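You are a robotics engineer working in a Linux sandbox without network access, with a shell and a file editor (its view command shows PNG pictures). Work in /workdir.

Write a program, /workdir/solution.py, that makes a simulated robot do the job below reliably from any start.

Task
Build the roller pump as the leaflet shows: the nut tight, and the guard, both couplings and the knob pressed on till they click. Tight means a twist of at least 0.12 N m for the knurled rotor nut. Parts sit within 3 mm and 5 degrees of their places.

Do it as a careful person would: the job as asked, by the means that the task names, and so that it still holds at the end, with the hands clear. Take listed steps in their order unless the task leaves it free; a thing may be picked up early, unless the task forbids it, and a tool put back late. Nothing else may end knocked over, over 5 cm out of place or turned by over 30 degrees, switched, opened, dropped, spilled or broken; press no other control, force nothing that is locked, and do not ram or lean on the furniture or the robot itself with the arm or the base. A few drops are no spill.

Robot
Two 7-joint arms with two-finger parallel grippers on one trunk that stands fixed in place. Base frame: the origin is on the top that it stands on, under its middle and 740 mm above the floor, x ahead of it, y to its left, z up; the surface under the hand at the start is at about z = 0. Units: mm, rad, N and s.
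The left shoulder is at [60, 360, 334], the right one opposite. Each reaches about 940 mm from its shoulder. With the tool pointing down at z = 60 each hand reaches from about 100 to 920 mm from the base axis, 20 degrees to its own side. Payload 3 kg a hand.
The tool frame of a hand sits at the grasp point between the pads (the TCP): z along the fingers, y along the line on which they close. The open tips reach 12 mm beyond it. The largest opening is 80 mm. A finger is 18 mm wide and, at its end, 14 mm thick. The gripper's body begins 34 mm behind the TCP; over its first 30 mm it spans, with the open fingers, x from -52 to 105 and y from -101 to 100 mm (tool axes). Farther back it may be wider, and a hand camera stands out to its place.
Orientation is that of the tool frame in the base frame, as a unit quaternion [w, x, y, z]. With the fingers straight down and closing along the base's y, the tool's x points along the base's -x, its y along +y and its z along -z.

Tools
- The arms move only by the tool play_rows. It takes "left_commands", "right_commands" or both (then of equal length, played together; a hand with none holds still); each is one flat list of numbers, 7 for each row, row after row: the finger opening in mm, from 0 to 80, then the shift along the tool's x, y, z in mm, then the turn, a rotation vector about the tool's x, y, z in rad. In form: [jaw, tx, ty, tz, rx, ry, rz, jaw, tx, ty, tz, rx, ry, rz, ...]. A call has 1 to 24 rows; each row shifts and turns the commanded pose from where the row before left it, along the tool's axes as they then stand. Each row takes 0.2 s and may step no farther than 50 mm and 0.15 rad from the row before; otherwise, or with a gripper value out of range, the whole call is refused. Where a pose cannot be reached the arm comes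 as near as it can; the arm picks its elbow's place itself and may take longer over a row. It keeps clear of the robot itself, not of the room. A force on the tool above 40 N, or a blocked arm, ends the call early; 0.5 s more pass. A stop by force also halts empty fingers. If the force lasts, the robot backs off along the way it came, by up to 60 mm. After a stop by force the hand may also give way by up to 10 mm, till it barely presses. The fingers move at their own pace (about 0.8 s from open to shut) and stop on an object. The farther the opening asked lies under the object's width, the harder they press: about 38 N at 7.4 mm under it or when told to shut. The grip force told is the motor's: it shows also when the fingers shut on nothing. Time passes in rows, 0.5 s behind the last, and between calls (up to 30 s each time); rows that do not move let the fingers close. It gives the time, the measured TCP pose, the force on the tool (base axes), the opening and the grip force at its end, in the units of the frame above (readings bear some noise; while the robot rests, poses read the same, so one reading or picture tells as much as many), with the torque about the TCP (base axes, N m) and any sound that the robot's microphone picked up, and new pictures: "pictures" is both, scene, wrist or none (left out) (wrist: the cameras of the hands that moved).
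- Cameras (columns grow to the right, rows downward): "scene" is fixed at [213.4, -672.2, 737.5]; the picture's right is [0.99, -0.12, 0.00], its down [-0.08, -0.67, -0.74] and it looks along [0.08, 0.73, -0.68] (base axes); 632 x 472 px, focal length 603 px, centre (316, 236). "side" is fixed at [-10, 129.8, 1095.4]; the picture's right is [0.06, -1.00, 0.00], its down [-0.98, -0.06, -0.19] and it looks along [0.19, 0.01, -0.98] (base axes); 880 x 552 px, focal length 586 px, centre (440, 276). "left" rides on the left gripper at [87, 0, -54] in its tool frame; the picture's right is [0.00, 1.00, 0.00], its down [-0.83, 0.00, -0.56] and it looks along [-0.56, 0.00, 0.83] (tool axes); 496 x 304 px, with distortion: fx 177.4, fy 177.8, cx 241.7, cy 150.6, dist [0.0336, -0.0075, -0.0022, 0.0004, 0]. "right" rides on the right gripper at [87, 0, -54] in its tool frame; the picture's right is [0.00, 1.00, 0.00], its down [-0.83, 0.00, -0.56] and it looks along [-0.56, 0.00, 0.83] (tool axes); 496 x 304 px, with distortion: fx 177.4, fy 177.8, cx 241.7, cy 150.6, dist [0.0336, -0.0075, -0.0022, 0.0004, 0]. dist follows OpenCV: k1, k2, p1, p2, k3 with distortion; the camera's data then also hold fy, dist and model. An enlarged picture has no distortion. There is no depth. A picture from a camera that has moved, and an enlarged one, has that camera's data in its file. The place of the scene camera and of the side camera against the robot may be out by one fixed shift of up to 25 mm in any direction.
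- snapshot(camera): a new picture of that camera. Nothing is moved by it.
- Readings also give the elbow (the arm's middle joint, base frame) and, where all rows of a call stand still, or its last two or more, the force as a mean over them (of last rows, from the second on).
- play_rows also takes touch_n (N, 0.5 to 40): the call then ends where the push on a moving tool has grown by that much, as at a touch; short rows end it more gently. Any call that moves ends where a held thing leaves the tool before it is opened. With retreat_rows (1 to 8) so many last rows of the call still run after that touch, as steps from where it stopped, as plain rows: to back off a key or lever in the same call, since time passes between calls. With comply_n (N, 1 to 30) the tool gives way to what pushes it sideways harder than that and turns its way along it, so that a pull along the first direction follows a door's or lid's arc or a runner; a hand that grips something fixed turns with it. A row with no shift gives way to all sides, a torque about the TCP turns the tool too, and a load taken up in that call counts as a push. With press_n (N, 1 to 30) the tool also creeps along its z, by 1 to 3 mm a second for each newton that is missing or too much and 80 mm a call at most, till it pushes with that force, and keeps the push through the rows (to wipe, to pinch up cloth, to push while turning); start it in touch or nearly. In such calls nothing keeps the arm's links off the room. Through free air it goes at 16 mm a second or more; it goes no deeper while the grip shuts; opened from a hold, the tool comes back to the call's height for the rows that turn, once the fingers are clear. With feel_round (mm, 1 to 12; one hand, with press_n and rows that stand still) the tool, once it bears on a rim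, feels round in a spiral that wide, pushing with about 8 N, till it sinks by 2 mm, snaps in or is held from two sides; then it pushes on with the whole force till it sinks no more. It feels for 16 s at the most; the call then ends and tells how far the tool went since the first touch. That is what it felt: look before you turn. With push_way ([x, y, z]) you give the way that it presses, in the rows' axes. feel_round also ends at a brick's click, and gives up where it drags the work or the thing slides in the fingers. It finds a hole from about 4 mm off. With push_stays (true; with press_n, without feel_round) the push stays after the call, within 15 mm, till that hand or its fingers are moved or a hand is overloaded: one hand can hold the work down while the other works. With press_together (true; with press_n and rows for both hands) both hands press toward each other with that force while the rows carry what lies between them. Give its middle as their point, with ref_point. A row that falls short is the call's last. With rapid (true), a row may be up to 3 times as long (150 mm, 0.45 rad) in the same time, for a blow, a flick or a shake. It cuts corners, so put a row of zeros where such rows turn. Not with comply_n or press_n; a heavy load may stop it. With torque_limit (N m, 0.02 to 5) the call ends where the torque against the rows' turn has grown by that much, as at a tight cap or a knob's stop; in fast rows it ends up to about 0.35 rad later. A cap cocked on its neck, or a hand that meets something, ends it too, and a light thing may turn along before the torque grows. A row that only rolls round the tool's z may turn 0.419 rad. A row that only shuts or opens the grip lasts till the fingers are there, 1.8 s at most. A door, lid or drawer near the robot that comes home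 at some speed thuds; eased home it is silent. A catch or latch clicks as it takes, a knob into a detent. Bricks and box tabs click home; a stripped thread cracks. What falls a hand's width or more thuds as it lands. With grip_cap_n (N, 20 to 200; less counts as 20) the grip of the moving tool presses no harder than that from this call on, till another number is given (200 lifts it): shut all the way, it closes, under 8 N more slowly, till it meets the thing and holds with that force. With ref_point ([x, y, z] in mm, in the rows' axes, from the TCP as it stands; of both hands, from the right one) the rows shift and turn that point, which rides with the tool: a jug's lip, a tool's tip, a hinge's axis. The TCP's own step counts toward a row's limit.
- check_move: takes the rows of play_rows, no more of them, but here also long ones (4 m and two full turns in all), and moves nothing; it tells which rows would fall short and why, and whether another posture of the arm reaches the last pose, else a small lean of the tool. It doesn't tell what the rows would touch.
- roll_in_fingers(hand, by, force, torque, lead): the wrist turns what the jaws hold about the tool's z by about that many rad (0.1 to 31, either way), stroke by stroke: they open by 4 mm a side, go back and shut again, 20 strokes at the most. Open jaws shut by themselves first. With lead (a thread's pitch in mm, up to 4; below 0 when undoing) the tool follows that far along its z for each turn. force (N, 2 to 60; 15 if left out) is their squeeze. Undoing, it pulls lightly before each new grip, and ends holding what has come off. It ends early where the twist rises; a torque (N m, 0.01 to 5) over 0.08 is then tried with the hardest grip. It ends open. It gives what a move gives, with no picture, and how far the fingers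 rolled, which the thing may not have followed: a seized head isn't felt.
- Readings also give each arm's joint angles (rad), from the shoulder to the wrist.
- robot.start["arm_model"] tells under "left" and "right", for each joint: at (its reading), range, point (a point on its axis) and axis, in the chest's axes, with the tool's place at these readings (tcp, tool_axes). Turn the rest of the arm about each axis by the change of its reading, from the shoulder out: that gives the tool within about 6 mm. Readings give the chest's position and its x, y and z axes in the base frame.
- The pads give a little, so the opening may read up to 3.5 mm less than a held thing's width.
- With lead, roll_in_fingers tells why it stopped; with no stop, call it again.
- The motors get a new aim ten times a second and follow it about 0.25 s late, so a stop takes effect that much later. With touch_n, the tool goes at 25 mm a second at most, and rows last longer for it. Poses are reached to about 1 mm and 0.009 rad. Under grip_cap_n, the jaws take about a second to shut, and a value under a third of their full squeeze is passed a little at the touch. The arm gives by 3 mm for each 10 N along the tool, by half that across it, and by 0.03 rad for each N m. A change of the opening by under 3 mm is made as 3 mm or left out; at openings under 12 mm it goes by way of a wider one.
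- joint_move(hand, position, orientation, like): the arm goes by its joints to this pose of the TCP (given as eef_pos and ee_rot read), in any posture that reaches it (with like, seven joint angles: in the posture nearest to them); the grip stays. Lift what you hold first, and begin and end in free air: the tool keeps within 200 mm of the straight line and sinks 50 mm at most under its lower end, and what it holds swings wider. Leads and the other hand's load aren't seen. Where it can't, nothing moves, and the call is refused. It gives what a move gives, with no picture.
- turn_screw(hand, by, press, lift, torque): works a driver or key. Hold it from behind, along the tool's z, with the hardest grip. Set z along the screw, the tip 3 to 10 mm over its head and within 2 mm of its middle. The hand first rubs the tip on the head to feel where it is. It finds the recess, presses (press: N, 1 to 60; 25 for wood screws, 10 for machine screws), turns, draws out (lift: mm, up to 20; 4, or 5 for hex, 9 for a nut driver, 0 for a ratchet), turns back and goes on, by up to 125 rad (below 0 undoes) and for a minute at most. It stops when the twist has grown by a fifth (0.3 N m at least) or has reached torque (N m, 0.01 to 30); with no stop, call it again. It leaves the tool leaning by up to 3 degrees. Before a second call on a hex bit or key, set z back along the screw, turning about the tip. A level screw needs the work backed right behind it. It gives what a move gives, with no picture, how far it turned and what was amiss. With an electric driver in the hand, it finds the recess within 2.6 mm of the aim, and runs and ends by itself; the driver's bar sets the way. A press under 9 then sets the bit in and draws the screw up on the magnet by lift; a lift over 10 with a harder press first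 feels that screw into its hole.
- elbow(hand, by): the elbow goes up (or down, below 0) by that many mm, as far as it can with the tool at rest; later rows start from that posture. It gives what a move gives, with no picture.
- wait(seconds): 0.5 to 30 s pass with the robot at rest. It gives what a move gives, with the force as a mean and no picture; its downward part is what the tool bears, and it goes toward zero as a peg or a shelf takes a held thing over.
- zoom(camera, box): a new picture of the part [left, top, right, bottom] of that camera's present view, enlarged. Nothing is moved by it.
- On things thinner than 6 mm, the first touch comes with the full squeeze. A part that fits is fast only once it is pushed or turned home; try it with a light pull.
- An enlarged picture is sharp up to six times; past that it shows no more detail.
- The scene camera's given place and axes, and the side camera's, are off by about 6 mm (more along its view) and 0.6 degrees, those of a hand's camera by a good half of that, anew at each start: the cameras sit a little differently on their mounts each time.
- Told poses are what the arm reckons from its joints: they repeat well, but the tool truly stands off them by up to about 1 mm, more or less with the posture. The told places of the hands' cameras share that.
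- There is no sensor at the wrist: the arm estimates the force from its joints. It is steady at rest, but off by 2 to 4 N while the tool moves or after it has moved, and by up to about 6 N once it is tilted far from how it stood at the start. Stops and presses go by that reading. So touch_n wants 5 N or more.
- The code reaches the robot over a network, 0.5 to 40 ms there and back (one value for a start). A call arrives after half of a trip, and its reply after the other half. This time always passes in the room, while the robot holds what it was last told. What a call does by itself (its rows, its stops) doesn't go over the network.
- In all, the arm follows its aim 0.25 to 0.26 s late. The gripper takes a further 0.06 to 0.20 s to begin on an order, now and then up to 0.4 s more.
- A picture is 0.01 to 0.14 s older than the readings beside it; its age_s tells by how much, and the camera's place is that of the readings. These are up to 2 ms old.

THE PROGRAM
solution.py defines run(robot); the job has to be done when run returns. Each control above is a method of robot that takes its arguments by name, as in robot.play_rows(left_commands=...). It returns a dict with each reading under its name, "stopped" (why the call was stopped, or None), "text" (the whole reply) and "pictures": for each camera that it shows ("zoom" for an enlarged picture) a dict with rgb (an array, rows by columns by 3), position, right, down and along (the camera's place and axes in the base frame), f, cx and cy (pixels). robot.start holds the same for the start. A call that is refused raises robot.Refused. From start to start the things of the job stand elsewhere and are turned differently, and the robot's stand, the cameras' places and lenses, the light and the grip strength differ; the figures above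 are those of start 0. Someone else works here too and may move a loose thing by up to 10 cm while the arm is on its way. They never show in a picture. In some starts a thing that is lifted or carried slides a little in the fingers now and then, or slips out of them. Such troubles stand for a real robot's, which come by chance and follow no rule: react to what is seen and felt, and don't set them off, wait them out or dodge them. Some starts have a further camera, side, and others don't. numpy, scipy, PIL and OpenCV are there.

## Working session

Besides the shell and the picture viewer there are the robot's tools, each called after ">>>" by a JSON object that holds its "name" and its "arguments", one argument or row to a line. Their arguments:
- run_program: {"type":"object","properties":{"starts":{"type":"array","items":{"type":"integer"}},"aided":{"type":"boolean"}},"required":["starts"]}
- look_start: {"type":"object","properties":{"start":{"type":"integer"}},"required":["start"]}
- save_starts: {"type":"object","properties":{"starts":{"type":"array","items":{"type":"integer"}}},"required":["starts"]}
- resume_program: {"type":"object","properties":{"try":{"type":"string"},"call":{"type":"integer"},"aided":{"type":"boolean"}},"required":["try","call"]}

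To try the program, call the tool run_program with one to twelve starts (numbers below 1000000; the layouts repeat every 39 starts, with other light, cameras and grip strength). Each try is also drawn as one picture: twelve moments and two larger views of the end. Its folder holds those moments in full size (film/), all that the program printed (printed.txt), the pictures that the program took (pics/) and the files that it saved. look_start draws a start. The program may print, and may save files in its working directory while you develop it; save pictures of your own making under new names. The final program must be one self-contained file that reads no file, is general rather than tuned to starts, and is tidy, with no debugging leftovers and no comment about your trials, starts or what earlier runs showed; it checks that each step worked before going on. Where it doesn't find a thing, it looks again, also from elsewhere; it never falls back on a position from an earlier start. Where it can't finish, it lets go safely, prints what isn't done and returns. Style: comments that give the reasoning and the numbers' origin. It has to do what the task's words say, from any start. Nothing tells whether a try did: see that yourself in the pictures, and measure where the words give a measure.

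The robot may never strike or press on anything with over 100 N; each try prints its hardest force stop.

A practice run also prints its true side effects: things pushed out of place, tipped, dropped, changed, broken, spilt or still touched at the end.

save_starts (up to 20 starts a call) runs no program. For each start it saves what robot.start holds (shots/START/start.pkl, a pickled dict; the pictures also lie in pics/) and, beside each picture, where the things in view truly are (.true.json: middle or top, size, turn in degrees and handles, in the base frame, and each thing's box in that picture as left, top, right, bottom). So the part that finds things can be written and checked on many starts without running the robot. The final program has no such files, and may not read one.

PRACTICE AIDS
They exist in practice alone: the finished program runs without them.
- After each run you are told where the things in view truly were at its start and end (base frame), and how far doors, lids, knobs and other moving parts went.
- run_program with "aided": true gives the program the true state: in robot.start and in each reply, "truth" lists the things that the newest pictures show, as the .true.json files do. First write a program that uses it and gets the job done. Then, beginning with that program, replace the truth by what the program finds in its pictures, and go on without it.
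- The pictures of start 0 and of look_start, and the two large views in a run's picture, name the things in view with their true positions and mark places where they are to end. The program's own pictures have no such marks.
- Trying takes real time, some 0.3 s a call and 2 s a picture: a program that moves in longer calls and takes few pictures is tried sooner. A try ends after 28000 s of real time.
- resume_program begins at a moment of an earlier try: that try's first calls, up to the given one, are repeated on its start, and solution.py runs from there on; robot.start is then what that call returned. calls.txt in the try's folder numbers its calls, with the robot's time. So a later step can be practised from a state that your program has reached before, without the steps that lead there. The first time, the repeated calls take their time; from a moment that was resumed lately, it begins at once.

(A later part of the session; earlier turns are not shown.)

```bash
cd /workdir && cat src/00_head.py src/10_geometry.py src/20_shapes.py src/30_parts.py
```

```text
"""Builds the roller pump of the leaflet with two arms and their hand cameras."""

import itertools
from dataclasses import dataclass, field

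import cv2
import numpy as np
from scipy.spatial.transform import Rotation


# ---------------------------------------------------------------------------------------------
# Poses: 4 x 4 matrices, lengths in mm
# ---------------------------------------------------------------------------------------------

UP = np.array([0.0, 0.0, 1.0])


def pose(position=(0, 0, 0), axes=None):
    matrix = np.eye(4)
    matrix[:3, 3] = position
    if axes is not None:
        matrix[:3, :3] = axes
    return matrix


def shift(x=0.0, y=0.0, z=0.0):
    return pose((x, y, z))


def turn(x=0.0, y=0.0, z=0.0):
    """A pure turn, given as a rotation vector."""
    return pose(axes=cv2.Rodrigues(np.array([x, y, z], float))[0])


def inverse(matrix):
    return pose(-matrix[:3, :3].T @ matrix[:3, 3], matrix[:3, :3].T)


def apply(matrix, points):
    return np.asarray(points, float) @ matrix[:3, :3].T + matrix[:3, 3]


def apply_each(matrices, points):
    """The points in each of the poses: an array of poses by points by 3."""
    matrices = np.asarray(matrices)
    return points @ matrices[:, :3, :3].transpose(0, 2, 1) + matrices[:, None, :3, 3]


def rotation_vector(matrix):
    return Rotation.from_matrix(matrix[:3, :3]).as_rotvec()


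def heading(matrix):
    """The direction of a pose's x axis, seen from above."""
    return np.arctan2(matrix[1, 0], matrix[0, 0])


def lean(matrix):
    """How far a pose's z axis is from pointing up."""
    return np.arccos(np.clip(matrix[2, 2], -1, 1))


def wrap(angle, period=2 * np.pi):
    return (angle + period / 2) % period - period / 2


def upright(x, y, z=0.0, yaw=0.0):
    return shift(x, y, z) @ turn(z=yaw)


def moved(matrix, step):
    """The pose after a step (shift, rotation vector) along its own axes."""
    return matrix @ shift(*step[:3]) @ turn(*step[3:])


def between(start, path, step, swing):
    """Poses from the start through the path, at most so many mm and rad apart."""
    poses = [start]
    for goal in path:
        here = poses[-1]
        way, angle = goal[:3, 3] - here[:3, 3], rotation_vector(inverse(here) @ goal)
        count = int(max(norm(way) / step, norm(angle) / swing) - 1e-6) + 1
        poses += [shift(*way * k / count) @ here @ turn(*angle * k / count)
                  for k in range(1, count + 1)]
    return poses


def norm(vector):
    return np.linalg.norm(vector, axis=-1)



def grid(low, high, spacing, height):
    """Level points from corner to corner, as an array of rows (y) by columns (x) by 3."""
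    x, y = np.meshgrid(*(np.arange(a, b + 1e-6, spacing) for a, b in zip(low, high)))
    return np.dstack([x, y, np.full(x.shape, float(height))])
# ---------------------------------------------------------------------------------------------
# Shapes: every solid is a profile swept round a point (a turned part) or round a rectangle
# ---------------------------------------------------------------------------------------------

class Solid:
    """A profile of (distance from the core, height) corners, swept round the core rectangle.

    The profile runs anticlockwise: out along the bottom, up the outside, in along the top and,
    if it is hollow, down the bore. `lines` are the corners that show as a line even where
    they are not on the outline. A solid that isn't `drawn` only hides what is behind it.
    """

    def __init__(self, profile, at=(0, 0), core=(0, 0), lines=(), drawn=True, opaque=True):
        self.profile = np.array(profile, float)
        self.at, self.core = np.array(at, float), np.array(core, float)
        self.lines, self.drawn, self.opaque = lines, drawn, opaque
        step = np.roll(self.profile, -1, 0) - self.profile
        self.normals = np.stack([step[:, 1], -step[:, 0]], 1) / norm(step)[:, None]
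        self.bore, self.radius = self.profile[:, 0].min() or -np.inf, self.profile[:, 0].max()
        self.low, self.high = self.profile[:, 1].min(), self.profile[:, 1].max()
        # The section as a 0.1 mm grid, worn down by 0.2 mm so that no edge hides itself.
        cells = np.round((self.profile - [0, self.low]) * 10 + 4).astype(np.int32)
        cells[cells[:, 0] == 4, 0] = 0
        self.section = np.zeros(cells.max(0)[::-1] + 5, np.uint8)
        cv2.fillPoly(self.section, [cells], 1)
        self.section = cv2.erode(self.section, np.ones((5, 5), np.uint8)).astype(bool)

    def outward(self, points):
        """Level distance of points from the core."""
        return norm(np.maximum(np.abs(points[..., :2] - self.at) - self.core, 0))

    def distance(self, points):
        """Distance of points from the solid, taken as a plain tube; 0 or less inside."""
        outward = self.outward(points)
        beside = np.maximum(outward - self.radius, self.bore - outward)
        over = np.maximum(points[..., 2] - self.high, self.low - points[..., 2])
        outside = np.hypot(np.maximum(beside, 0), np.maximum(over, 0))
        return outside + np.minimum(np.maximum(beside, over), 0)

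    def hides(self, points, eye):
        """Which of the points lie behind this solid, seen from the eye."""
        ray = eye - points
        ray[np.abs(ray) < 1e-9] = 1e-9
        low = np.append(self.at - self.core - self.radius, self.low)
        high = np.append(self.at + self.core + self.radius, self.high)
        first, second = (low - points) / ray, (high - points) / ray
        enter = np.maximum(np.minimum(first, second).max(1), 0)
        leave = np.minimum(np.maximum(first, second).min(1), 1)
        hidden = enter < leave
        if hidden.any():
            along = np.linspace(enter[hidden], leave[hidden], 40).T[..., None]
            probes = points[hidden, None] + along * ray[hidden, None]
            rows = np.clip((probes[..., 2] - self.low) * 10 + 4.5, 0, len(self.section) - 1)
            columns = np.minimum(self.outward(probes) * 10 + 4.5, self.section.shape[1] - 1)
            hidden[hidden] = self.section[rows.astype(int), columns.astype(int)].any(1)
        return hidden

    def rim(self, distance, spacing):
        """Points and outward directions round the core, at that distance from it."""
        count = max(2 if self.core.any() else 3, int(distance * np.pi / 2 / spacing + 0.5))
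        angle = (np.arange(4 * count) + 0.5) * np.pi / 2 / count
        out = [np.stack([np.cos(angle), np.sin(angle)], 1)]
        feet = [np.sign(out[0]) * self.core]
        for axis in (0, 1):
            count = int(2 * self.core[axis] / spacing)
            for side in (-1, 1):
                foot, way = np.zeros((count, 2)), np.zeros((count, 2))
                foot[:, axis] = ((np.arange(count) + 0.5) * 2 / max(count, 1) - 1) * self.core[axis]
                foot[:, 1 - axis], way[:, 1 - axis] = side * self.core[1 - axis], side
                feet.append(foot)
                out.append(way)
        out = np.vstack(out)
        return self.at + np.vstack(feet) + distance * out, out

    def filling(self):
        """Points just under the solid's outside, which show how far its patch should reach."""
        spacing = max(3.0, (self.radius + self.core.max()) / 8)
        level = self.rim(self.radius - 0.7, spacing)[0]
        heights = np.linspace(self.low + 0.7, self.high - 0.7, 3)
        return np.vstack([np.column_stack([level, np.full(len(level), z)]) for z in heights])

    def edges(self, eye, spacing):
        """Points and tangents of the lines that the eye would see, if nothing were in the way."""
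        def facing(points, out, normal):
            ray = eye - points
            return normal[0] * (ray[:, :2] * out).sum(1) + normal[1] * ray[:, 2] > 0

        found = []
        angle = (np.arange(120) + 0.5) * np.pi / 60
        around = np.stack([np.cos(angle), np.sin(angle)], 1)
        feet = self.at + np.sign(around) * self.core
        for i, (distance, height) in enumerate(self.profile):
            before, after = self.normals[i - 1], self.normals[i]
            if distance > 0:
                level, out = self.rim(distance, spacing)
                points = np.column_stack([level, np.full(len(level), height)])
                one, other = facing(points, out, before), facing(points, out, after)
                convex = before[0] * after[1] - before[1] * after[0] > 0
                keep = one | other if i in self.lines else (one != other) & convex
                tangents = np.column_stack([-out[:, 1], out[:, 0], np.zeros(len(out))])
                found.append((points[keep], tangents[keep], i, out[keep]))  #DEV found.append((points[keep], tangents[keep]))
            end = self.profile[(i + 1) % len(self.profile)]
            count = int((end[1] - height) / spacing)
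            if after[0] > 0 and count > 0:
                starts = np.column_stack([feet + distance * around, np.full(120, height)])
                ends = np.column_stack([feet + end[0] * around, np.full(120, end[1])])
                seen = facing(starts, around, after)
                for k in np.flatnonzero(seen != np.roll(seen, 1)):
                    way = ends[k] - starts[k]
                    points = starts[k] + np.outer((np.arange(count) + 0.5) / count, way)
                    found.append((points, np.tile(way / norm(way), (count, 1)), i + 0.5, np.tile(around[k], (count, 1))))  #DEV found.append((points, np.tile(way / norm(way), (count, 1))))
        return found


def post(radius, low, high, bevel=0.0, **options):
    """A solid cylinder, or with `core` a box, with a bevel round its top."""
    top = [(radius, high - bevel), (radius - bevel, high)] if bevel else [(radius, high)]
    return Solid([(0, low), (radius, low), *top, (0, high)], **options)


def block(half_x, half_y, low, high, corner=0.5, **options):
    return post(corner, low, high, core=(half_x - corner, half_y - corner), **options)


def mark(radius, height, **options):
    """A line on a level face: the rim of a hole or of a patch of colour."""
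    profile = [(0, height - 0.2), (radius - 0.2, height - 0.2), (radius, height), (0, height)]
    return Solid(profile, lines=(2,), opaque=False, **options)


def hidden_by(scene, points, eye):
    """Which of the points (base frame) a scene, a list of (solids, pose), hides from the eye."""
    hidden = np.zeros(len(points), bool)
    for solids, place in scene:
        back = inverse(place)
        local, local_eye = apply(back, points), apply(back, eye)
        for solid in solids:
            if solid.opaque:
                hidden |= solid.hides(local, local_eye)
    return hidden




def gap(scene, points):
    """Distance of each point (base frame) from the nearest solid of a scene."""
    nearest = np.full(points.shape[:-1], np.inf)
    for solids, place in scene:
        local = apply(inverse(place), points)
        for solid in solids:
            nearest = np.minimum(nearest, solid.distance(local))
    return nearest

# ---------------------------------------------------------------------------------------------
# The pump. Sizes are the parts' own, in mm; each frame lies in the middle of the part's foot.
# ---------------------------------------------------------------------------------------------

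PINS = [(17, 17), (-17, 17), (-17, -17), (17, -17)]
PORTS = {"inlet coupling": (61.5, -15.5), "outlet coupling": (61.5, 15.5)}
KNOB_SHAFT = (94.0, -36.0)
DECK = 46.0  # height of the base's top; the base's frame lies on it, x towards the lugs

RING = Solid([(38.4, 0), (42, 0), (42, 4.4), (41.4, 5), (39, 5), (38.4, 4.4)])
LUGS = [block(7.8, 2.3, 0, 6, corner=1, at=(62, side * 29.05)) for side in (-1, 1)]
SHAFT = [block(3.9, 3.9, 0, 25), post(3, 25, 48.2, bevel=1.2)]
BOX = [block(90, 56, -DECK, 0, corner=3, at=(22, 0), drawn=False),
       block(114, 14, -DECK, 10 - DECK, at=(22, 0), drawn=False)]  # and its two bolted tabs
DIAL = [post(5.8, 0, 2.2, bevel=0.4, at=KNOB_SHAFT), post(3, 2.2, 13.5, bevel=1.2, at=KNOB_SHAFT)]
BASE = [RING, *LUGS, *SHAFT, *DIAL, *BOX]

ROTOR = [block(24, 24, 0, 8, corner=7, lines=(2,)), block(6.9, 6.9, 8, 26.6, lines=(2,)),
         *(post(2.9, 8, 32.7, bevel=1.2, at=pin) for pin in PINS)]
ROLLER = [Solid([(3.2, 0), (9.5, 0), (10, 0.5), (10, 17.5), (9.5, 18), (4.3, 18), (3.2, 16.9)],
                lines=(3, 4, 5, 6))]
PLATE = [block(24, 24, 0, 8, corner=7, lines=(2,)),
         *(mark(3.65, 8, at=at) for at in [(0, 0), *PINS])]
NUT = [Solid([(0, 0), (7, 0), (7, 3.7), (12.05, 3.7), (12.05, 14), (0, 14)], lines=(4,)),
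       mark(3.4, 14)]
CASSETTE = [Solid([(42.7, 0), (47.8, 0), (47.8, 39.5), (42.7, 39.5)], lines=(2, 3)),
            block(13.9, 26, 0, 39.5, corner=1, at=(60.1, 0), lines=(2,)),
            *(mark(10, 40.5, at=port) for port in PORTS.values()),
            *(post(4, 40.5, 49, bevel=1, at=port) for port in PORTS.values())]
GUARD = [post(48, 0, 8, drawn=False, opaque=False), post(18, 8, 24, drawn=False, opaque=False),
         mark(48, 8), mark(18, 24)]
KNOB = [post(13.1, 0, 17.4, bevel=1.4), mark(10, 17.5)]
COUPLING = [post(8.45, 0, 13, lines=(1, 2)),
            Solid([(0, 13), (2.9, 13), (2.9, 18), (4, 18), (2.9, 23), (4, 23), (2.8, 29), (0, 29)],
                  lines=(3, 5, 6))]


def lying(radius, middle):
    """A round part on its side, its axis along x and the height `middle` over the origin."""
    return shift(z=radius) @ turn(y=np.pi / 2) @ shift(z=-middle)


@dataclass(eq=False)
class Kind:
    """What is known of a part before it is seen."""
    name: str
    solids: list
    colour: str
    band: tuple  # inner and outer radius and height of the patch of that colour, seen from above
    period: float  # the turn about its z after which it looks the same; 0 if it is round
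    rests: list = field(default_factory=lambda: [pose()])  # the ways it can lie on a table
    tinted: int = 2  # how many of its solids, from the first on, have the colour

    def __post_init__(self):
        self.height = max(solid.high for solid in self.solids)
        self.radius = max(norm(solid.at) + norm(solid.core) + solid.radius for solid in self.solids)
        self.cloud = np.vstack([solid.filling() for solid in self.solids[:self.tinted]])
        self.hull = np.vstack([solid.filling() for solid in self.solids])


@dataclass(eq=False)
class Thing:
    """A part where it was seen, with the share of its outline that the picture bore out."""
    kind: Kind
    place: np.ndarray
    score: float = 1.0

    @property
    def middle(self):
        return apply(self.place, [0, 0, self.kind.height / 2])


QUARTER, WHOLE = np.pi / 2, 2 * np.pi
base = Kind("pump base", BASE, "dark", (38, 43, 3), WHOLE, tinted=3)
rotor = Kind("rotor", ROTOR, "orange", (0, 24, 7), QUARTER)
roller = Kind("roller", ROLLER, "grey", (0, 11, 14), 0, tinted=1)
plate = Kind("plate", PLATE, "yellow", (0, 24, 6), QUARTER, tinted=1)
nut = Kind("nut", NUT, "dark", (0, 12, 10), 0, tinted=1)
cassette = Kind("cassette", CASSETTE, "teal", (38, 52, 30), WHOLE)
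guard = Kind("guard", GUARD, "grey", (0, 47, 8), 0, tinted=1)
knob = Kind("knob", KNOB, "grey", (0, 13, 12), 0, tinted=1)
inlet = Kind("inlet coupling", COUPLING, "blue", (0, 10, 9), 0, [lying(8.45, 10)])
outlet = Kind("outlet coupling", COUPLING, "red", (0, 10, 9), 0, [lying(8.45, 10)])
```

```bash
cd /workdir && cat src/40_views.py src/50_finding.py
```

```text
# ---------------------------------------------------------------------------------------------
# Pictures, and fitting a shape's edges to them
# ---------------------------------------------------------------------------------------------

class View:
    """An enlarged (so undistorted) picture of a hand camera, with the tool's pose at the time."""

    def __init__(self, picture, tool, camera, scene=()):
        self.rgb, self.tool, self.camera, self.scene = picture["rgb"], tool, camera, list(scene)
        self.focal = picture["f"]
        self.centre = np.array([picture["cx"], picture["cy"]]) - 0.5  # to pixel indices
        self.size = np.array(self.rgb.shape[1::-1])
        lab = cv2.cvtColor(self.rgb.astype(np.float32) / 255, cv2.COLOR_RGB2Lab)
        # Colour counts for more than brightness, since shadows change only the latter.
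        self.lab = cv2.GaussianBlur(lab * np.float32([1, 1.5, 1.5]), (0, 0), 0.8)

    @property
    def pose(self):
        return self.tool @ self.camera.mount

    @property
    def eye(self):
        return self.pose[:3, 3]

    def depth(self, points):
        return apply(inverse(self.pose), points)[..., 2]

    def project(self, points):
        local = apply(inverse(self.pose), points)
        return local[..., :2] / np.maximum(local[..., 2:], 1) * self.focal + self.centre

    def on_level(self, pixels, height):
        """Where the rays of these pixels meet the level plane at that height."""
        slopes = (np.asarray(pixels, float) - self.centre) / self.focal
        rays = np.concatenate([slopes, np.ones_like(slopes[..., :1])], -1) @ self.pose[:3, :3].T
        return self.eye + rays * (height - self.eye[2]) / np.minimum(rays[..., 2:], -1e-3)

    def holds(self, pixels, margin=3):
        return ((pixels > margin) & (pixels < self.size - 1 - margin)).all(-1)

    def sample(self, image, pixels):
        pixels = pixels.astype(np.float32)
        return cv2.remap(image, pixels[..., 0], pixels[..., 1], cv2.INTER_LINEAR,
                         borderMode=cv2.BORDER_REPLICATE)

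    def edges(self, solids, place, scene=()):
        """Points (base frame) on the shape's visible lines, and their normals in the picture."""
        eye = apply(inverse(place), self.eye)
        spacing = 5 * max(self.depth(place[:3, 3]), 60) / self.focal  # a point every 5 pixels
        lines = [line for solid in solids if solid.drawn for line in solid.edges(eye, spacing)]
        points = apply(place, np.vstack([line[0] for line in lines]))
        tangents = np.vstack([line[1] for line in lines]) @ place[:3, :3].T
        keep = self.holds(self.project(points))
        keep[keep] = ~hidden_by([(solids, place), *scene, *self.scene], points[keep], self.eye)
        points, tangents = points[keep], tangents[keep]
        along = self.project(points + 0.1 * tangents) - self.project(points)
        along /= norm(along)[:, None] + 1e-9
        return points, np.column_stack([-along[:, 1], along[:, 0]])

    def nearest_edges(self, points, normals, reach):
        """How far along each normal the best edge within reach (pixels) lies, and its contrast."""
        offsets = np.arange(-reach - 1, reach + 1.01, 0.5)
        line = self.project(points)[:, None] + offsets[:, None] * normals[:, None]
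        aside = 1.5 * normals[:, None, ::-1] * [1, -1]
        colours = sum(self.sample(self.lab, line + k * aside) for k in (-1, 0, 1)) / 3
        contrast = norm(colours[:, 2:] - colours[:, :-2])
        left, middle, right = contrast[:, :-2], contrast[:, 1:-1], contrast[:, 2:]
        offsets = offsets[2:-2]
        merit = np.sqrt(middle) * np.exp(-0.8 * (offsets / reach) ** 2)
        merit[(middle < left) | (middle <= right)] = 0
        best = np.arange(len(points)), merit.argmax(1)
        bend = np.minimum(left[best] - 2 * middle[best] + right[best], -1e-6)
        fine = np.clip(0.25 * (left[best] - right[best]) / bend, -0.5, 0.5)
        return offsets[best[1]] + fine, np.where(merit[best] > 0, middle[best], 0)


def support(solids, place, views, scene=()):
    """The share of the shape's visible lines that have an edge in the pictures, 0 to 1."""
    hits = []
    for view in views:
        points, normals = view.edges(solids, place, scene)
        if len(points):
            offsets, contrast = view.nearest_edges(points, normals, 3)
            found = (view.project(points) + offsets[:, None] * normals)[None]
            along = normals[:, ::-1] * [0.5, -0.5]
            crossing = norm(view.sample(view.lab, found + along) - view.sample(view.lab, found - along))
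            # Grain and wood give contrasts up to about 1. A true edge lies within 1.5 pixels,
            # and the colour changes across it rather than along it.
            hits.append(np.clip(contrast - 0.8 - 1.5 * crossing[0], 0, 1)
                        * np.clip(2 - np.abs(offsets), 0, 1))
    return float(np.concatenate(hits).mean()) if sum(map(len, hits)) > 12 else 0.0


def best_of(solids, place, changes, view, blur, scene=()):
    """The pose after that one of the changes (base frame) which lays most lines on edges.

    An edge counts if it lies within `blur` (mm) of the line.
    """
    points, normals = view.edges(solids, place, scene)
    if len(points) < 5:
        return place
    pixels = view.project(apply_each(changes, points))
    across = normals * max(0.75, blur * view.focal / view.depth(place[:3, 3]))
    contrast = norm(view.sample(view.lab, pixels + across) - view.sample(view.lab, pixels - across))
    return changes[np.sqrt(np.minimum(contrast, 15)).mean(1).argmax()] @ place


def slide(solids, place, view, reach, scene=()):
    """The pose, shifted level by up to `reach`, that suits the picture best."""
    for span in (reach, reach / 4):
        shifts = [shift(*way) for way in grid([-span] * 2, [span] * 2, span / 8, 0).reshape(-1, 3)]
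        place = best_of(solids, place, shifts, view, span / 12, scene)
    return place


def fit(solids, place, views, freedom, reach, scene=(), about=None, mount_freedom=(0,) * 6):
    """Move a shape till its lines lie on the pictures' edges; returns its pose.

    `freedom` is how far (mm, rad) it may be off along and about its own axes, or those of the
    pose `about`; `reach` (mm) is how far edges are looked for at first. With `mount_freedom`,
    the mount of the views' camera is adjusted too.
    """
    frame = place if about is None else about
    within = inverse(frame) @ place
    spread = np.array([*freedom, *mount_freedom], float)
    free = spread > 0
    total = np.zeros(12)
    for share in (1, 0.8, 0.6, 0.4, 0.25, 0.15, 0, 0):
        rows, misses, weights, scales = [], [], [], []
        for view in views:
            points, normals = view.edges(solids, place, scene)
            if len(points) < 5:
                continue
            seen = apply(inverse(view.pose), points)
            pixels = max(2.5, share * reach * view.focal / seen[:, 2].mean())
            offsets, contrast = view.nearest_edges(points, normals, pixels)
            # How each point moves along its normal as it moves in the camera's frame.
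            slope = np.column_stack([normals, -(normals * seen[:, :2]).sum(1) / seen[:, 2]])
            slope *= view.focal / seen[:, 2:]
            own = slope @ view.pose[:3, :3].T @ frame[:3, :3]
            rows.append(np.hstack([own, np.cross(apply(inverse(frame), points), own),
                                   -slope, -np.cross(seen, slope)]))
            misses.append(offsets)
            weights.append(np.clip(contrast / 3, 0, 1) ** 2)
            scales.append(np.full(len(points), pixels))
        if not rows:
            break
        rows = np.vstack(rows)[:, free]
        misses, weights, scales = map(np.concatenate, (misses, weights, scales))
        step = np.zeros(12)
        # Neighbouring points share their errors, so each counts a tenth against the prior.
        for tolerance in (0.8, 0.5, 0.35, 0.3, 0.3):
            left = (misses - rows @ step[free]) / (tolerance * scales)
            weighted = rows.T * (0.1 * weights / (1 + left ** 2) ** 2)
            step[free] = np.linalg.solve(weighted @ rows + np.diag(spread[free] ** -2),
                                         weighted @ misses - total[free] / spread[free] ** 2)
        total += step
        frame = moved(frame, step[:6])
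        place = frame @ within
        views[0].camera.mount = moved(views[0].camera.mount, step[6:])
    return place



# ---------------------------------------------------------------------------------------------
# Finding things: patches of colour say where to look, the outline says what is there
# ---------------------------------------------------------------------------------------------

WORK_AREA = np.array([[-40.0, -640.0], [660.0, 640.0]])  # what lies beyond is out of reach

# Hue (degrees), its tolerance and least strength, in log colour ratios against the table's wood.
# Taking them against the wood cancels the camera's colour cast and exposure.
HUES = {"red": (5, 22, 0.25), "orange": (-42, 24, 0.25), "yellow": (-90, 22, 0.25),
        "teal": (168, 26, 0.22), "blue": (120, 22, 0.42)}


def shows(view, points, scene=()):
    """Which of the points lie in the picture, with nothing known in front of them."""
    seen = view.holds(view.project(points)) & (view.depth(points) > 20)
    seen[seen] = ~hidden_by([*scene, *view.scene], points[seen], view.eye)
    return seen


def colours(view, scene=()):
    """For each colour name, a picture that is 1 where the view has that colour."""
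    red, green, blue = cv2.split(np.log(cv2.GaussianBlur(np.float32(view.rgb), (0, 0), 0.8) + 8))
    tones = np.dstack([green, red - green, blue - green])
    table = grid(*WORK_AREA, 12, 0).reshape(-1, 3)
    table = table[shows(view, table, scene)]
    wood = view.sample(tones, view.project(table)[None])[0] if len(table) > 9 else tones[::9, ::9]
    light, warm, cool = cv2.split(tones - np.median(wood.reshape(-1, 3), 0))
    hue, strength = np.degrees(np.arctan2(cool, warm)), np.hypot(warm, cool)
    masks = {name: (np.abs(wrap(hue - middle, 360)) < tolerance) & (strength > least)
             for name, (middle, tolerance, least) in HUES.items()}
    masks["dark"] = (light < -0.5) & (strength < 0.42) & (cool > -0.03)
    # Wood is warm, so whatever has no colour of its own looks bluish beside it.
    masks["grey"] = masks["dark"] | (np.abs(hue - 115) < 35) & (strength > 0.065) & (strength < 0.42)
    masks["not wood"] = masks["dark"] | (strength > 0.09)
    return {name: np.float32(mask) for name, mask in masks.items()}


def patches(view, mask, band, level):
    """Middles of the patches in a mask that fill the band and stand free of their surroundings."""
    inner, outer, height = band
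    corners = view.on_level(view.size * [[0, 0], [0, 1], [1, 0], [1, 1]], level + height)[:, :2]
    low, high = np.maximum(corners.min(0), WORK_AREA[0]), np.minimum(corners.max(0), WORK_AREA[1])
    if (high - low < 4).any():
        return []
    points = grid(low, high, 2, level + height)
    pixels = view.project(points)
    flat = view.sample(mask, pixels) * view.holds(pixels)
    distance = norm(grid([-outer - 9] * 2, [outer + 9] * 2, 2, 0))
    inside = (distance >= inner) & (distance <= outer)
    beside = (distance <= outer + 9) & ((distance < inner - 3) | (distance > outer + 3))
    merit = cv2.filter2D(flat, -1, np.float32(inside / inside.sum() - beside / beside.sum()))
    merit = cv2.GaussianBlur(merit, (0, 0), 1)
    peaks = (merit > 0.15) & (merit == cv2.dilate(merit, np.ones((int(outer) | 1,) * 2)))
    return points[peaks][np.argsort(-merit[peaks])] - height * UP


def filled(view, mask, kind, places):
    """For each pose of the part, the share of it that falls on the mask."""
    pixels = view.project(apply_each(places, kind.cloud))
    return (view.sample(mask, pixels) * view.holds(pixels)).mean(1)


def settle(kind, place, view, reach, scene=()):
    """Fit a part that may slide and turn on the level face it rests on; returns a Thing."""
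    place = slide(kind.solids, place, view, reach, scene)
    pivot = shift(*apply(place, [0, 0, kind.height / 2]))
    turns = kind.period or lean(place) > 0.5
    freedom = 3, 3, 0, 0, 0, 0.15 if turns else 0
    reach = 2 + kind.radius / 25 if turns else 0.6
    place = fit(kind.solids, place, [view], freedom, reach, scene, about=pivot)
    return Thing(kind, place, support(kind.solids, place, [view], scene))


def recognise(kind, view, masks, spot, scene=()):
    """The part of this kind that best explains the patch at the spot, or None."""
    # Blurred by a millimetre, a patch is filled best by a pose that is centred on it.
    mask, found = cv2.GaussianBlur(masks[kind.colour], (0, 0), view.focal / view.depth(spot)), []
    for rest in kind.rests:
        period = WHOLE if 0.5 < lean(rest) < 2.6 else kind.period
        yaws = np.arange(0, period, 0.1) if period else [0]
        slack = max(4, kind.radius / 8)
        spots = (spot + grid([-slack] * 2, [slack] * 2, slack / 3, 0)).reshape(-1, 3)
        places = np.array([turn(z=yaw) @ rest for yaw in yaws])[:, None].repeat(len(spots), 1)
        places[..., :3, 3] += spots
        places = places.reshape(-1, 4, 4)
        shares = filled(view, mask, kind, places)
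        if shares.max() > 0.2:
            thing = settle(kind, places[shares.argmax()], view, slack, scene)
            thing.score *= 0.7 + 0.3 * view.holds(view.project(apply(thing.place, kind.cloud))).mean()
            found.append(thing)
    return max(found, key=lambda thing: thing.score, default=None)


def sightings(kinds, views, scene=(), level=0.0):
    """All parts of these kinds that the views may show on a level face, some of them doubtful.

    Big parts come first, so that their ports and pins aren't taken for small parts.
    """
    masks, scene, found = [colours(view, scene) for view in views], list(scene), []
    for kind in sorted(kinds, key=lambda kind: -kind.radius):
        seen = []
        for view, mask in zip(views, masks):
            spots = np.reshape(patches(view, mask[kind.colour], kind.band, level), (-1, 3))
            hidden = hidden_by([*scene, *view.scene], spots + kind.band[2] * UP, view.eye)
            seen += [recognise(kind, view, mask, spot, scene) for spot in spots[~hidden][:10]]
        seen = distinct(thing for thing in seen
                        if thing and thing.score > 0.4 and gap(scene, thing.middle) > 3)
        if kind.radius > 30 and seen and seen[0].score > 0.6:
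            seen = seen[:1]  # there is only one of each of the big parts
            scene.append((kind.solids, seen[0].place))
        found += seen
    return distinct(found)


def distinct(things):
    """The best of those sightings that would stand in each other's place."""
    kept = []
    for thing in sorted(things, key=lambda thing: -thing.score):
        if all(norm(thing.middle - other.middle) > 15 for other in kept):
            kept.append(thing)
    return kept


# A leaflet is an A3 sheet that leans back by 138 mm over its height of 265 mm. Its frame lies in
# the middle of its lower edge, with x up the face and z out of it. It slides at a touch too light
# to be felt, so its solid is 6 mm too big all round, which is how well it is located.
LEAFLET = [block(155, 216, -90, 6, at=(150, 0))]
LEAFLET_LEAN = turn(y=-np.arctan2(265, 138))


def find_leaflets(views):
    """Poses of the leaflets: 420 mm of lower edge, with paper behind it and wood before it."""
    across = np.arange(-200, 201, 20)
    paper = apply(LEAFLET_LEAN, [(x, y, 0) for x in (5, 14) for y in across])
    front = [(x, y, 0) for x in (-14, -5) for y in across]
    ends = apply(LEAFLET_LEAN, [(x, side * y, 0) for x in (4, 9) for y in (220, 235, 250)
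                                for side in (-1, 1)])
    points = grid((250, -1200), (800, 1200), 4, 0)
    votes = np.zeros(points.shape[:2], np.float32)
    for view in views:
        seen = shows(view, points.reshape(-1, 3)).reshape(votes.shape)
        votes += (2 * view.sample(colours(view)["not wood"], view.project(points)) - 1) * seen
    votes = np.clip(votes, -1, 1)
    merits, yaws = [], np.arange(-0.3, 0.31, 0.03)
    for yaw in yaws:
        kernel = np.zeros((141, 141), np.float32)
        for probes, weight in ((paper, 0.5), (front, -0.35), (ends, -0.15)):
            cells = np.round(apply(turn(z=yaw), probes) / 4).astype(int) + 70
            np.add.at(kernel, (cells[:, 1], cells[:, 0]), weight / len(cells))
        merits.append(cv2.filter2D(votes, -1, kernel, borderType=cv2.BORDER_CONSTANT))
    merits, found = np.array(merits) * (np.abs(points[..., 0] - 490) < 120), []
    while merits.max() > 0.45:
        k, row, column = np.unravel_index(merits.argmax(), merits.shape)
        found.append(upright(*points[row, column], yaws[k]) @ LEAFLET_LEAN)
        merits[:, max(row - 90, 0):row + 90] = 0
    return found


# What stands of the robot itself on the table: the camera mast, and each arm's foot and column.
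FOOT = [block(80, 80, 0, 15, at=(-80, 0)), block(22, 95, 0, 15, corner=15), post(76, 0, 400)]
ROBOT = [([post(58, 0, 110), post(30, 110, 700)], pose()),
         (FOOT, shift(60, 360)), (FOOT, shift(60, -360))]
```

```bash
cd /workdir && cat src/60_arm.py src/70_planning.py src/80_bench.py
```

```text
# ---------------------------------------------------------------------------------------------
# An arm with its hand and camera
# ---------------------------------------------------------------------------------------------

DOWN = pose(axes=np.diag([-1.0, 1.0, -1.0]))  # fingers down, camera on the robot's side
TOUCH = 8.0  # N: twice what the force reading is off by in a move


def hand_pose(position, yaw=0.0, tilt=0.0):
    """A tool pose: fingers down, turned by yaw, then leaned so that the camera rises."""
    return shift(*position) @ turn(z=yaw) @ DOWN @ turn(y=tilt)


def picture_axes(picture):
    u, _, v = np.linalg.svd(np.column_stack([picture[k] for k in ("right", "down", "along")]))
    return u @ v


class Camera:
    """A hand camera. `told` is its given pose in the tool frame, `mount` the calibrated one."""

    def __init__(self, picture, tool):
        self.told = inverse(tool) @ pose(picture["position"], picture_axes(picture))
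        self.mount = self.told.copy()
        self.matrix = np.array([[picture["f"], 0, picture["cx"]],
                                [0, picture.get("fy", picture["f"]), picture["cy"]], [0, 0, 1]])
        self.distortion = np.array(picture.get("dist", np.zeros(5)), float)
        self.size = np.array(picture["rgb"].shape[1::-1])

    def box_round(self, points):
        """The smallest box of the picture's shape, inside it, round points in the tool frame."""
        local = apply(inverse(self.mount), points)
        local[:, 2] = np.maximum(local[:, 2], norm(local[:, :2]) / 2)  # keep the lens model valid
        pixels = cv2.projectPoints(local, np.zeros(3), np.zeros(3), self.matrix, self.distortion)
        low, high = pixels[0][:, 0].min(0), pixels[0][:, 0].max(0)
        half = self.size / 2 * np.clip(((high - low) / self.size).max(), 1 / 6, 1)  # sharp to 6 x
        middle = np.clip((low + high) / 2, half, self.size - half)
        return [int(round(edge)) for edge in (*(middle - half), *(middle + half))]


class Arm:
    def __init__(self, robot, side):
        self.robot, self.side, self.outward = robot, side, 1 if side == "left" else -1
        model = robot.start["arm_model"][side]
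        self.shoulder = np.add(model["point"][0], robot.start["chest position"])
        # The last joint reads bearing minus yaw, or, in the mirrored arm, the opposite.
        self.wrist_middle = -np.sign(model["axis"][6][2]) * np.mean(model["range"][6])
        self.note(robot.start)
        self.aim, self.jaw = self.tool, 80.0
        self.camera = Camera(robot.start["pictures"][side], self.tool)

    def note(self, reply):
        self.reply = reply
        w, x, y, z = reply[f"{self.side}_ee_rot"]
        self.tool = pose(reply[f"{self.side}_eef_pos"], Rotation.from_quat([x, y, z, w]).as_matrix())
        self.width = reply[f"{self.side}_gripper_width"]
        self.force = np.array(reply.get(f"{self.side}_mean force", reply[f"{self.side}_force"]))
        self.joints = reply[f"{self.side}_joint angles"]

    def rows(self, path, jaw, step, swing):
        """Rows that lead through the poses of the path, in steps of at most so many mm and rad."""
        steps = [inverse(a) @ b for a, b in itertools.pairwise(between(self.aim, path, step, swing))]
        return [[jaw, *change[:3, 3], *rotation_vector(change)] for change in steps]

    def commands(self, rows):
        return {f"{self.side}_commands": [float(value) for row in rows for value in row]}

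    def play(self, rows, **options):
        """Play rows, 24 to a call; returns why they were stopped, or None."""
        for first in range(0, len(rows), 24):
            self.note(self.robot.play_rows(**self.commands(rows[first:first + 24]),
                                           pictures="none", **options))
            if self.reply["stopped"]:
                break
        return self.reply["stopped"]

    def still(self, count):
        return [[self.jaw, 0, 0, 0, 0, 0, 0]] * count

    def move(self, *path, jaw=None, step=40.0, swing=0.14, rest=0, **options):
        """Go through the poses; returns why the move was stopped, or None."""
        self.jaw = self.jaw if jaw is None else jaw
        stopped = self.play(self.rows(path, self.jaw, step, swing) + self.still(rest), **options)
        # The aim carries over from call to call, unless the arm was stopped or fell short.
        self.aim = self.tool if stopped or not self.is_at(path[-1], 2.5) else path[-1]
        return stopped

    def ease(self, goal, step=4.0):
        """Go gently near things, stopping at a touch; returns whether the move was stopped.

        The drives stop up to 0.7 mm short, and by the same while they keep their direction, so
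        the hand aims off by as much as it missed last time.
        """
        return self.move(goal @ inverse(self.tool) @ self.aim, step=step, swing=0.05,
                         touch_n=TOUCH)

    def set_jaw(self, jaw):
        self.jaw = jaw
        self.play(self.still(1))

    def press(self, force, seconds, **options):
        """Push straight down with that force, then ease off; returns what was heard."""
        self.play(self.still(int(seconds * 5)), press_n=force,
                  push_way=[float(value) for value in -self.tool[2, :3]], **options)
        text, pushed = self.reply["text"], self.tool
        note('   press', force, options, self.tool[:3, 3], self.force)  #DEV
        # The aim is left as far below the tool as the arm gives, 0.3 mm for each newton.
        self.aim = pushed if self.reply["stopped"] else shift(z=-0.3 * self.force[2]) @ pushed
        self.move(pushed)
        return text

    def is_at(self, goal, within):
        error = inverse(goal) @ self.tool
        return norm(error[:3, 3]) < within and norm(rotation_vector(error)) < within / 60

    def reaches(self, path, jaw=None):
        """Whether the arm can go through these poses, clear of the robot itself."""
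        rows = self.rows(path, self.jaw if jaw is None else jaw, 1000, 3)
        try:
            return "fall short" not in self.robot.check_move(**self.commands(rows))["text"]
        except self.robot.Refused:
            return False

    @property
    def twisted(self):
        """Whether the upper arm or the forearm has rolled round so far that little is in reach."""
        return max(abs(self.joints[2]), abs(self.joints[4])) > 1.5

    def untwist(self, goal):
        """Go to a high pose by the joints, ending with the elbow up and the forearm straight."""
        self.move(shift(z=max(goal[2, 3] - self.aim[2, 3], 0)) @ self.aim)
        x, y, z, w = Rotation.from_matrix(goal[:3, :3]).as_quat().tolist()
        try:
            self.note(self.robot.joint_move(
                hand=self.side, position=goal[:3, 3].tolist(), orientation=[w, x, y, z],
                like=[float(self.polar(goal)[1]), 0, 0, 2.2, 0, 1.0, float(self.polar(goal)[2])]))
            self.aim = goal if self.is_at(goal, 2.5) else self.tool
        except self.robot.Refused as refusal:
            print(f"The {self.side} arm could not change its posture: {refusal}")

    def polar(self, tool):
        """A tool pose's distance and bearing from the shoulder, and the wrist's turn in it."""
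        level = tool[:2, 3] - self.shoulder[:2]
        bearing = np.arctan2(level[1], level[0])
        yaw = np.arctan2(-tool[0, 1], tool[1, 1])
        return norm(level), bearing, self.wrist_middle + wrap(bearing - yaw - self.wrist_middle)

    def way(self, start, goal, height):
        """Poses that lead to the goal: up, round the shoulder at that height, and down again.

        The hand turns the way that keeps the wrist within its range.
        """
        ends = np.array([[*self.polar(end), max(end[2, 3], height)] for end in (start, goal)])
        _, sweep, twist, _ = ends[1] - ends[0]
        yaw = sweep - twist
        rest = rotation_vector(inverse(turn(z=yaw) @ start) @ goal)
        path = []
        for share in np.linspace(0, 1, 2 + int(max(abs(sweep) / 0.45, abs(yaw) / 1.5))):
            radius, bearing, _, z = ends[0] + share * (ends[1] - ends[0])
            axes = turn(z=share * yaw) @ start @ turn(*share * rest)
            level = self.shoulder[:2] + radius * np.array([np.cos(bearing), np.sin(bearing)])
            level[0] = min(level[0], max(start[0, 3], goal[0, 3], 380))  # short of the leaflet
            path.append(pose((*level, z), axes[:3, :3]))
        return path[int(start[2, 3] >= height):] + [goal] * int(goal[2, 3] < height)

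    def look(self, points):
        """An enlarged picture of the region round these points (base frame)."""
        box = self.camera.box_round(apply(inverse(self.tool), points))
        picture = self.robot.zoom(camera=self.side, box=box)["pictures"]["zoom"]
        # A picture's axes are told ten times as finely as the tool's own.
        tool = pose(self.tool[:3, 3], picture_axes(picture) @ self.camera.told[:3, :3].T)
        view = View(picture, tool, self.camera, [(fingers(self.width), tool)])
        DUMP(self, view, picture)  #DEV
        return view


def fingers(width):
    """The fingers in the tool frame, as far as they hide things from the camera."""
    parts = []
    for side in (-1, 1):
        parts.append(block(9.5, 7.5, -9.5, 12.5, at=(0, side * (width / 2 + 7.3))))
        parts.append(block(12, 12, -38, -9.5, at=(0, side * (width / 2 + 16))))
    return parts


def ball(centre, radius):
    """Six points that stand for a ball, for framing a picture."""
    return np.asarray(centre, float) + radius * np.vstack([np.eye(3), -np.eye(3)])



# ---------------------------------------------------------------------------------------------
# Choosing poses and ways. check_move knows the robot but not the room, so the room is checked
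# here, with the hand as a cluster of balls.
# ---------------------------------------------------------------------------------------------

FINGER_BALLS = 40  # the first so many of the hand's balls are the fingers
SHOULDER_HOUSINGS = [([post(115, 270, 400)], shift(60, y)) for y in (-360, 360)]


def hand_balls(opening):
    """Rows of x, y, z (tool frame) and radius; all but the fingers have 2 mm to spare."""
    half = opening / 2
    tips = [(x, side * (half + y), z, 4)
            for side in (-1, 1) for x in (-5, 0, 5) for y in (4, 10) for z in (8, 2, -4)]
    stems = [(0, side * (half + y), z, 12) for side in (-1, 1) for y, z in ((14, -16), (17, -29))]
    body = [(x, y, z, 22) for x in (-11, 11) for y in np.linspace(-82, 82, 9) for z in (-57, -83)]
    camera = [(92, 0, -62, 22), (62, 0, -80, 20), (-40, -12, -69, 18), (-40, 12, -69, 18)]
    flange = [(0, 0, -130, 48), (0, 0, -170, 55), (0, 0, -215, 62), (0, 0, -255, 62)]
    return np.array(tips + stems + body + camera + flange, float)


def wrists(arm, tools):
    """Where the forearm ends: 207 mm behind the TCP, and 88 mm aside towards the elbow."""
    axes = tools[:, :3, 2]
    behind = tools[:, :3, 3] - 207 * axes
    aside = arm.shoulder + 250 * UP - behind
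    aside -= axes * (aside * axes).sum(1, keepdims=True)
    return behind + 88 * aside / norm(aside)[:, None]


def clearance(arm, tools, opening, scene, load=()):
    """For each tool pose, the least gap from the hand and its load (points) to the scene."""
    tools = np.asarray(tools)
    balls = np.vstack([hand_balls(opening), np.pad(np.reshape(load, (-1, 3)), ((0, 0), (0, 1)))])
    centres = np.concatenate([apply_each(tools, balls[:, :3]), wrists(arm, tools)[:, None]], 1)
    radii = np.append(balls[:, 3], 68)
    gaps = gap(scene, centres) - radii
    bulky = np.flatnonzero(radii > 12)  # fingers and load are meant to come down to the table
    return np.minimum(gaps.min(1), (centres[:, bulky, 2] - radii[bulky]).min(1))


def awkwardness(arm, tools):
    """A guess at how hard each pose is for the arm, to try the likely ones first; 0 is easy."""
    tools = np.asarray(tools)
    # Folded, the arm brings its wrist to 200 mm from the shoulder; stretched, to 720 mm.
    stretch = norm(wrists(arm, tools) - arm.shoulder)
    cost = np.maximum(280 - stretch, 0) / 25 + np.maximum(stretch - 640, 0) / 20
    cost[(stretch < 198) | (stretch > 730)] = np.inf
    twist = np.array([arm.polar(tool)[2] - arm.wrist_middle for tool in tools])
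    cost += 0.04 * twist ** 2 + 6 * np.maximum(np.abs(twist) - 2.4, 0)
    balls = hand_balls(40)[FINGER_BALLS:]
    gaps = gap(ROBOT + SHOULDER_HOUSINGS, apply_each(tools, balls[:, :3])) - balls[:, 3]
    return cost + np.maximum(40 - gaps.min(1), 0) / 12


def ranked(arm, tools, opening, scene, load=(), extra=0.0):
    """(cost, index) of the tool poses that touch nothing and may be in reach, easiest first."""
    costs = awkwardness(arm, tools) + extra
    likely = np.flatnonzero(costs < 14)
    if len(likely) == 0:
        return []
    gaps = clearance(arm, np.asarray(tools)[likely], opening, scene, load)
    costs = costs[likely] + 6 / np.maximum(gaps, 1)
    return sorted((cost, index) for cost, index, room in zip(costs, likely, gaps) if room > 1)


def route(arm, start, goal, opening, scene, load=()):
    """The lowest way to the goal that stays clear, or None. Low, a slipped part won't fall far."""
    scene = [*scene, ([block(2000, 2000, 0, 45)], pose())]  # loose things may be anywhere
    wanted = min(14, clearance(arm, [start, goal], opening, scene, load).min() - 1)
    for height in (0, 130, 170, 220, 300, 400):
        path = arm.way(start, goal, height)
        if clearance(arm, between(start, path, 15, 0.15), opening, scene, load).min() > wanted:
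            return path
    return None



# ---------------------------------------------------------------------------------------------
# The bench: both arms, and what is known of the table
# ---------------------------------------------------------------------------------------------

class Unfinished(Exception):
    """The job can't be carried on; the text says why."""


# Places (x, y on the arm's own side) from which a camera looks straight down from 510 mm. The
# first shows the whole work area; the others show what the pump or the fingers hid from there.
LOOKOUTS = [(430, 230), (370, -20), (440, 470), (500, 120)]
PARTS = [rotor, roller, plate, nut, cassette, guard, knob, inlet, outlet]


def parking(arm):
    """A pose out at the arm's side, high over the table, where the other arm can pass it."""
    return hand_pose((210, arm.outward * 760, 420), arm.outward * 1.2)


class Bench:
    def __init__(self, robot):
        self.robot = robot
        self.arms = [Arm(robot, side) for side in ("left", "right")]
        self.fixed = []  # the leaflets
        self.base = {}  # the base's pose as each arm reckons it; they differ by a millimetre
        self.loose = []  # things on the table
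        self.built = [Thing(base, pose())]  # the pump so far, placed in the base's frame

    def scene(self, arm, *without):
        """All that could be touched or hide something, as a list of (solids, pose)."""
        scene = list(self.fixed)
        if arm in self.base:
            scene += [(thing.kind.solids, self.base[arm] @ thing.place)
                      for thing in self.built if thing not in without]
        return scene + [(thing.kind.solids, thing.place)
                        for thing in self.loose if thing not in without]

    def table(self, arm):
        """The table's height as this arm reckons it."""
        return self.base[arm][2, 3] - DECK

    def go(self, arm, goal, jaw=None, load=(), insist=False):
        """Travel through free air; returns whether the hand arrived."""
        opening = arm.width if jaw is None else max(jaw, arm.width)
        path = route(arm, arm.aim, goal, opening, self.scene(arm), load)
        if path and arm.reaches(path, opening):
            return not arm.move(*path, jaw=jaw, rest=1) and arm.is_at(goal, 4)
        if insist:
            note('   go: insisting', arm.side, bool(path), goal[:3, 3], arm.joints)  #DEV
            arm.untwist(parking(arm))
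            return self.go(arm, goal, jaw, load)
        return False

    def use(self, arm):
        """Swing the other arm out of the way, and give this one a posture with room to move."""
        for each in self.arms:
            if each.twisted or each is not arm and not (
                    each.is_at(parking(each), 10) or self.go(each, parking(each))):
                note('   untwist', each.side, each.joints)  #DEV
                each.untwist(parking(each))

    def overlook(self, arm, lookout):
        """Go to a lookout; returns the whole view and four enlarged quarters, or nothing."""
        x, y = lookout[0], arm.outward * lookout[1]
        if not self.go(arm, hand_pose((x, y, 420), tilt=0.65), jaw=80):
            return []
        views = [arm.look(ball((x, y, 0), 900))]
        for ahead, aside in itertools.product((120, 420), (y - 170, y + 170)):
            corners = grid((ahead - 160, aside - 200), (ahead + 160, aside + 200), 80, 0)
            views.append(arm.look(corners.reshape(-1, 3)))
        return views

    def survey(self):
        """Find the leaflets and the base, calibrate both cameras on it, then find the parts."""
        TAG[0] = 'survey'  #DEV
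        views = [view for arm in self.arms for view in self.overlook(arm, LOOKOUTS[0])]
        self.fixed = [(LEAFLET, place) for place in find_leaflets(views[::5])]
        views = [view for k, view in enumerate(views) if k % 5]
        for arm, lookout in itertools.product(self.arms, LOOKOUTS[1:]):
            found = sightings([base], views, self.fixed + ROBOT, DECK)
            if found and found[0].score > 0.55:
                break
            self.use(arm)
            views += self.overlook(arm, lookout)[1:]
        else:
            raise Unfinished("the pump's base was not found")
        self.base = {arm: found[0].place for arm in self.arms}
        for arm in self.arms:
            self.use(arm)
            self.calibrate(arm)
        self.loose = sightings(PARTS, views, self.scene(self.arms[0]) + ROBOT)

    def calibrate(self, arm):
        """Find how the hand's camera truly sits, from views of the base's ring from all round.

        An error of the mount turns with the hand while the base stays put, which tells the two
        apart; the leaning views do so for the error along the tool.
        """
        TAG[0] = 'calibrate'  #DEV
        place, views = self.base[arm], []
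        stud = place[:3, 3]
        bearing = np.arctan2(*(stud - arm.shoulder)[1::-1])
        for k, twist in enumerate(np.linspace(-2.1, 2.1, 6) + arm.wrist_middle):
            choices = list(itertools.product((0, -0.3, 0.3), (-0.3, 0, 0.3, 0.6)))
            # The ring lies 100 mm beyond the finger tips, a little towards the camera.
            tools = [hand_pose(stud, bearing - twist + yaw, tilt) @ shift(-25, 0, -110)
                     for yaw, tilt in choices]
            liking = [abs(yaw) + 3 * abs(tilt - (0.6 if k % 2 else -0.3)) for yaw, tilt in choices]
            for _, index in ranked(arm, tools, 80, self.scene(arm), extra=liking)[:5]:
                if self.go(arm, tools[index], jaw=80):
                    views.append(arm.look(ball(apply(place, (22, 0, 5)), 80)))
                    break
        if len(views) < 3:
            raise Unfinished(f"the {arm.side} camera could not be brought over the base")
        seen = [fit(BASE, slide(BASE, place, view, 14), [view], (5, 5, 5, 0, 0, 0.05), 3)
                for view in views]
        system = np.vstack([np.hstack([np.eye(3), -view.pose[:3, :3]]) for view in views])
        offsets = np.concatenate([each[:3, 3] - stud for each in seen])
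        error = np.linalg.solve(system.T @ system + 0.01 * np.eye(6), system.T @ offsets)
        arm.camera.mount = arm.camera.mount @ shift(*error[3:])
        self.base[arm] = fit(BASE, shift(*error[:3]) @ place, views, (2, 2, 2, 0.003, 0.003, 0.03),
                             2.5, mount_freedom=(2, 2, 2, 0.01, 0.01, 0.01))
        note('calibrated', arm.side, len(views), 'first', error, 'mount', (inverse(arm.camera.told) @ arm.camera.mount)[:3, 3], np.degrees(rotation_vector(inverse(arm.camera.told) @ arm.camera.mount)), 'base', self.base[arm][:3, 3], np.degrees(heading(self.base[arm])), [round(support(BASE, self.base[arm], [view]), 2) for view in views])  #DEV
```

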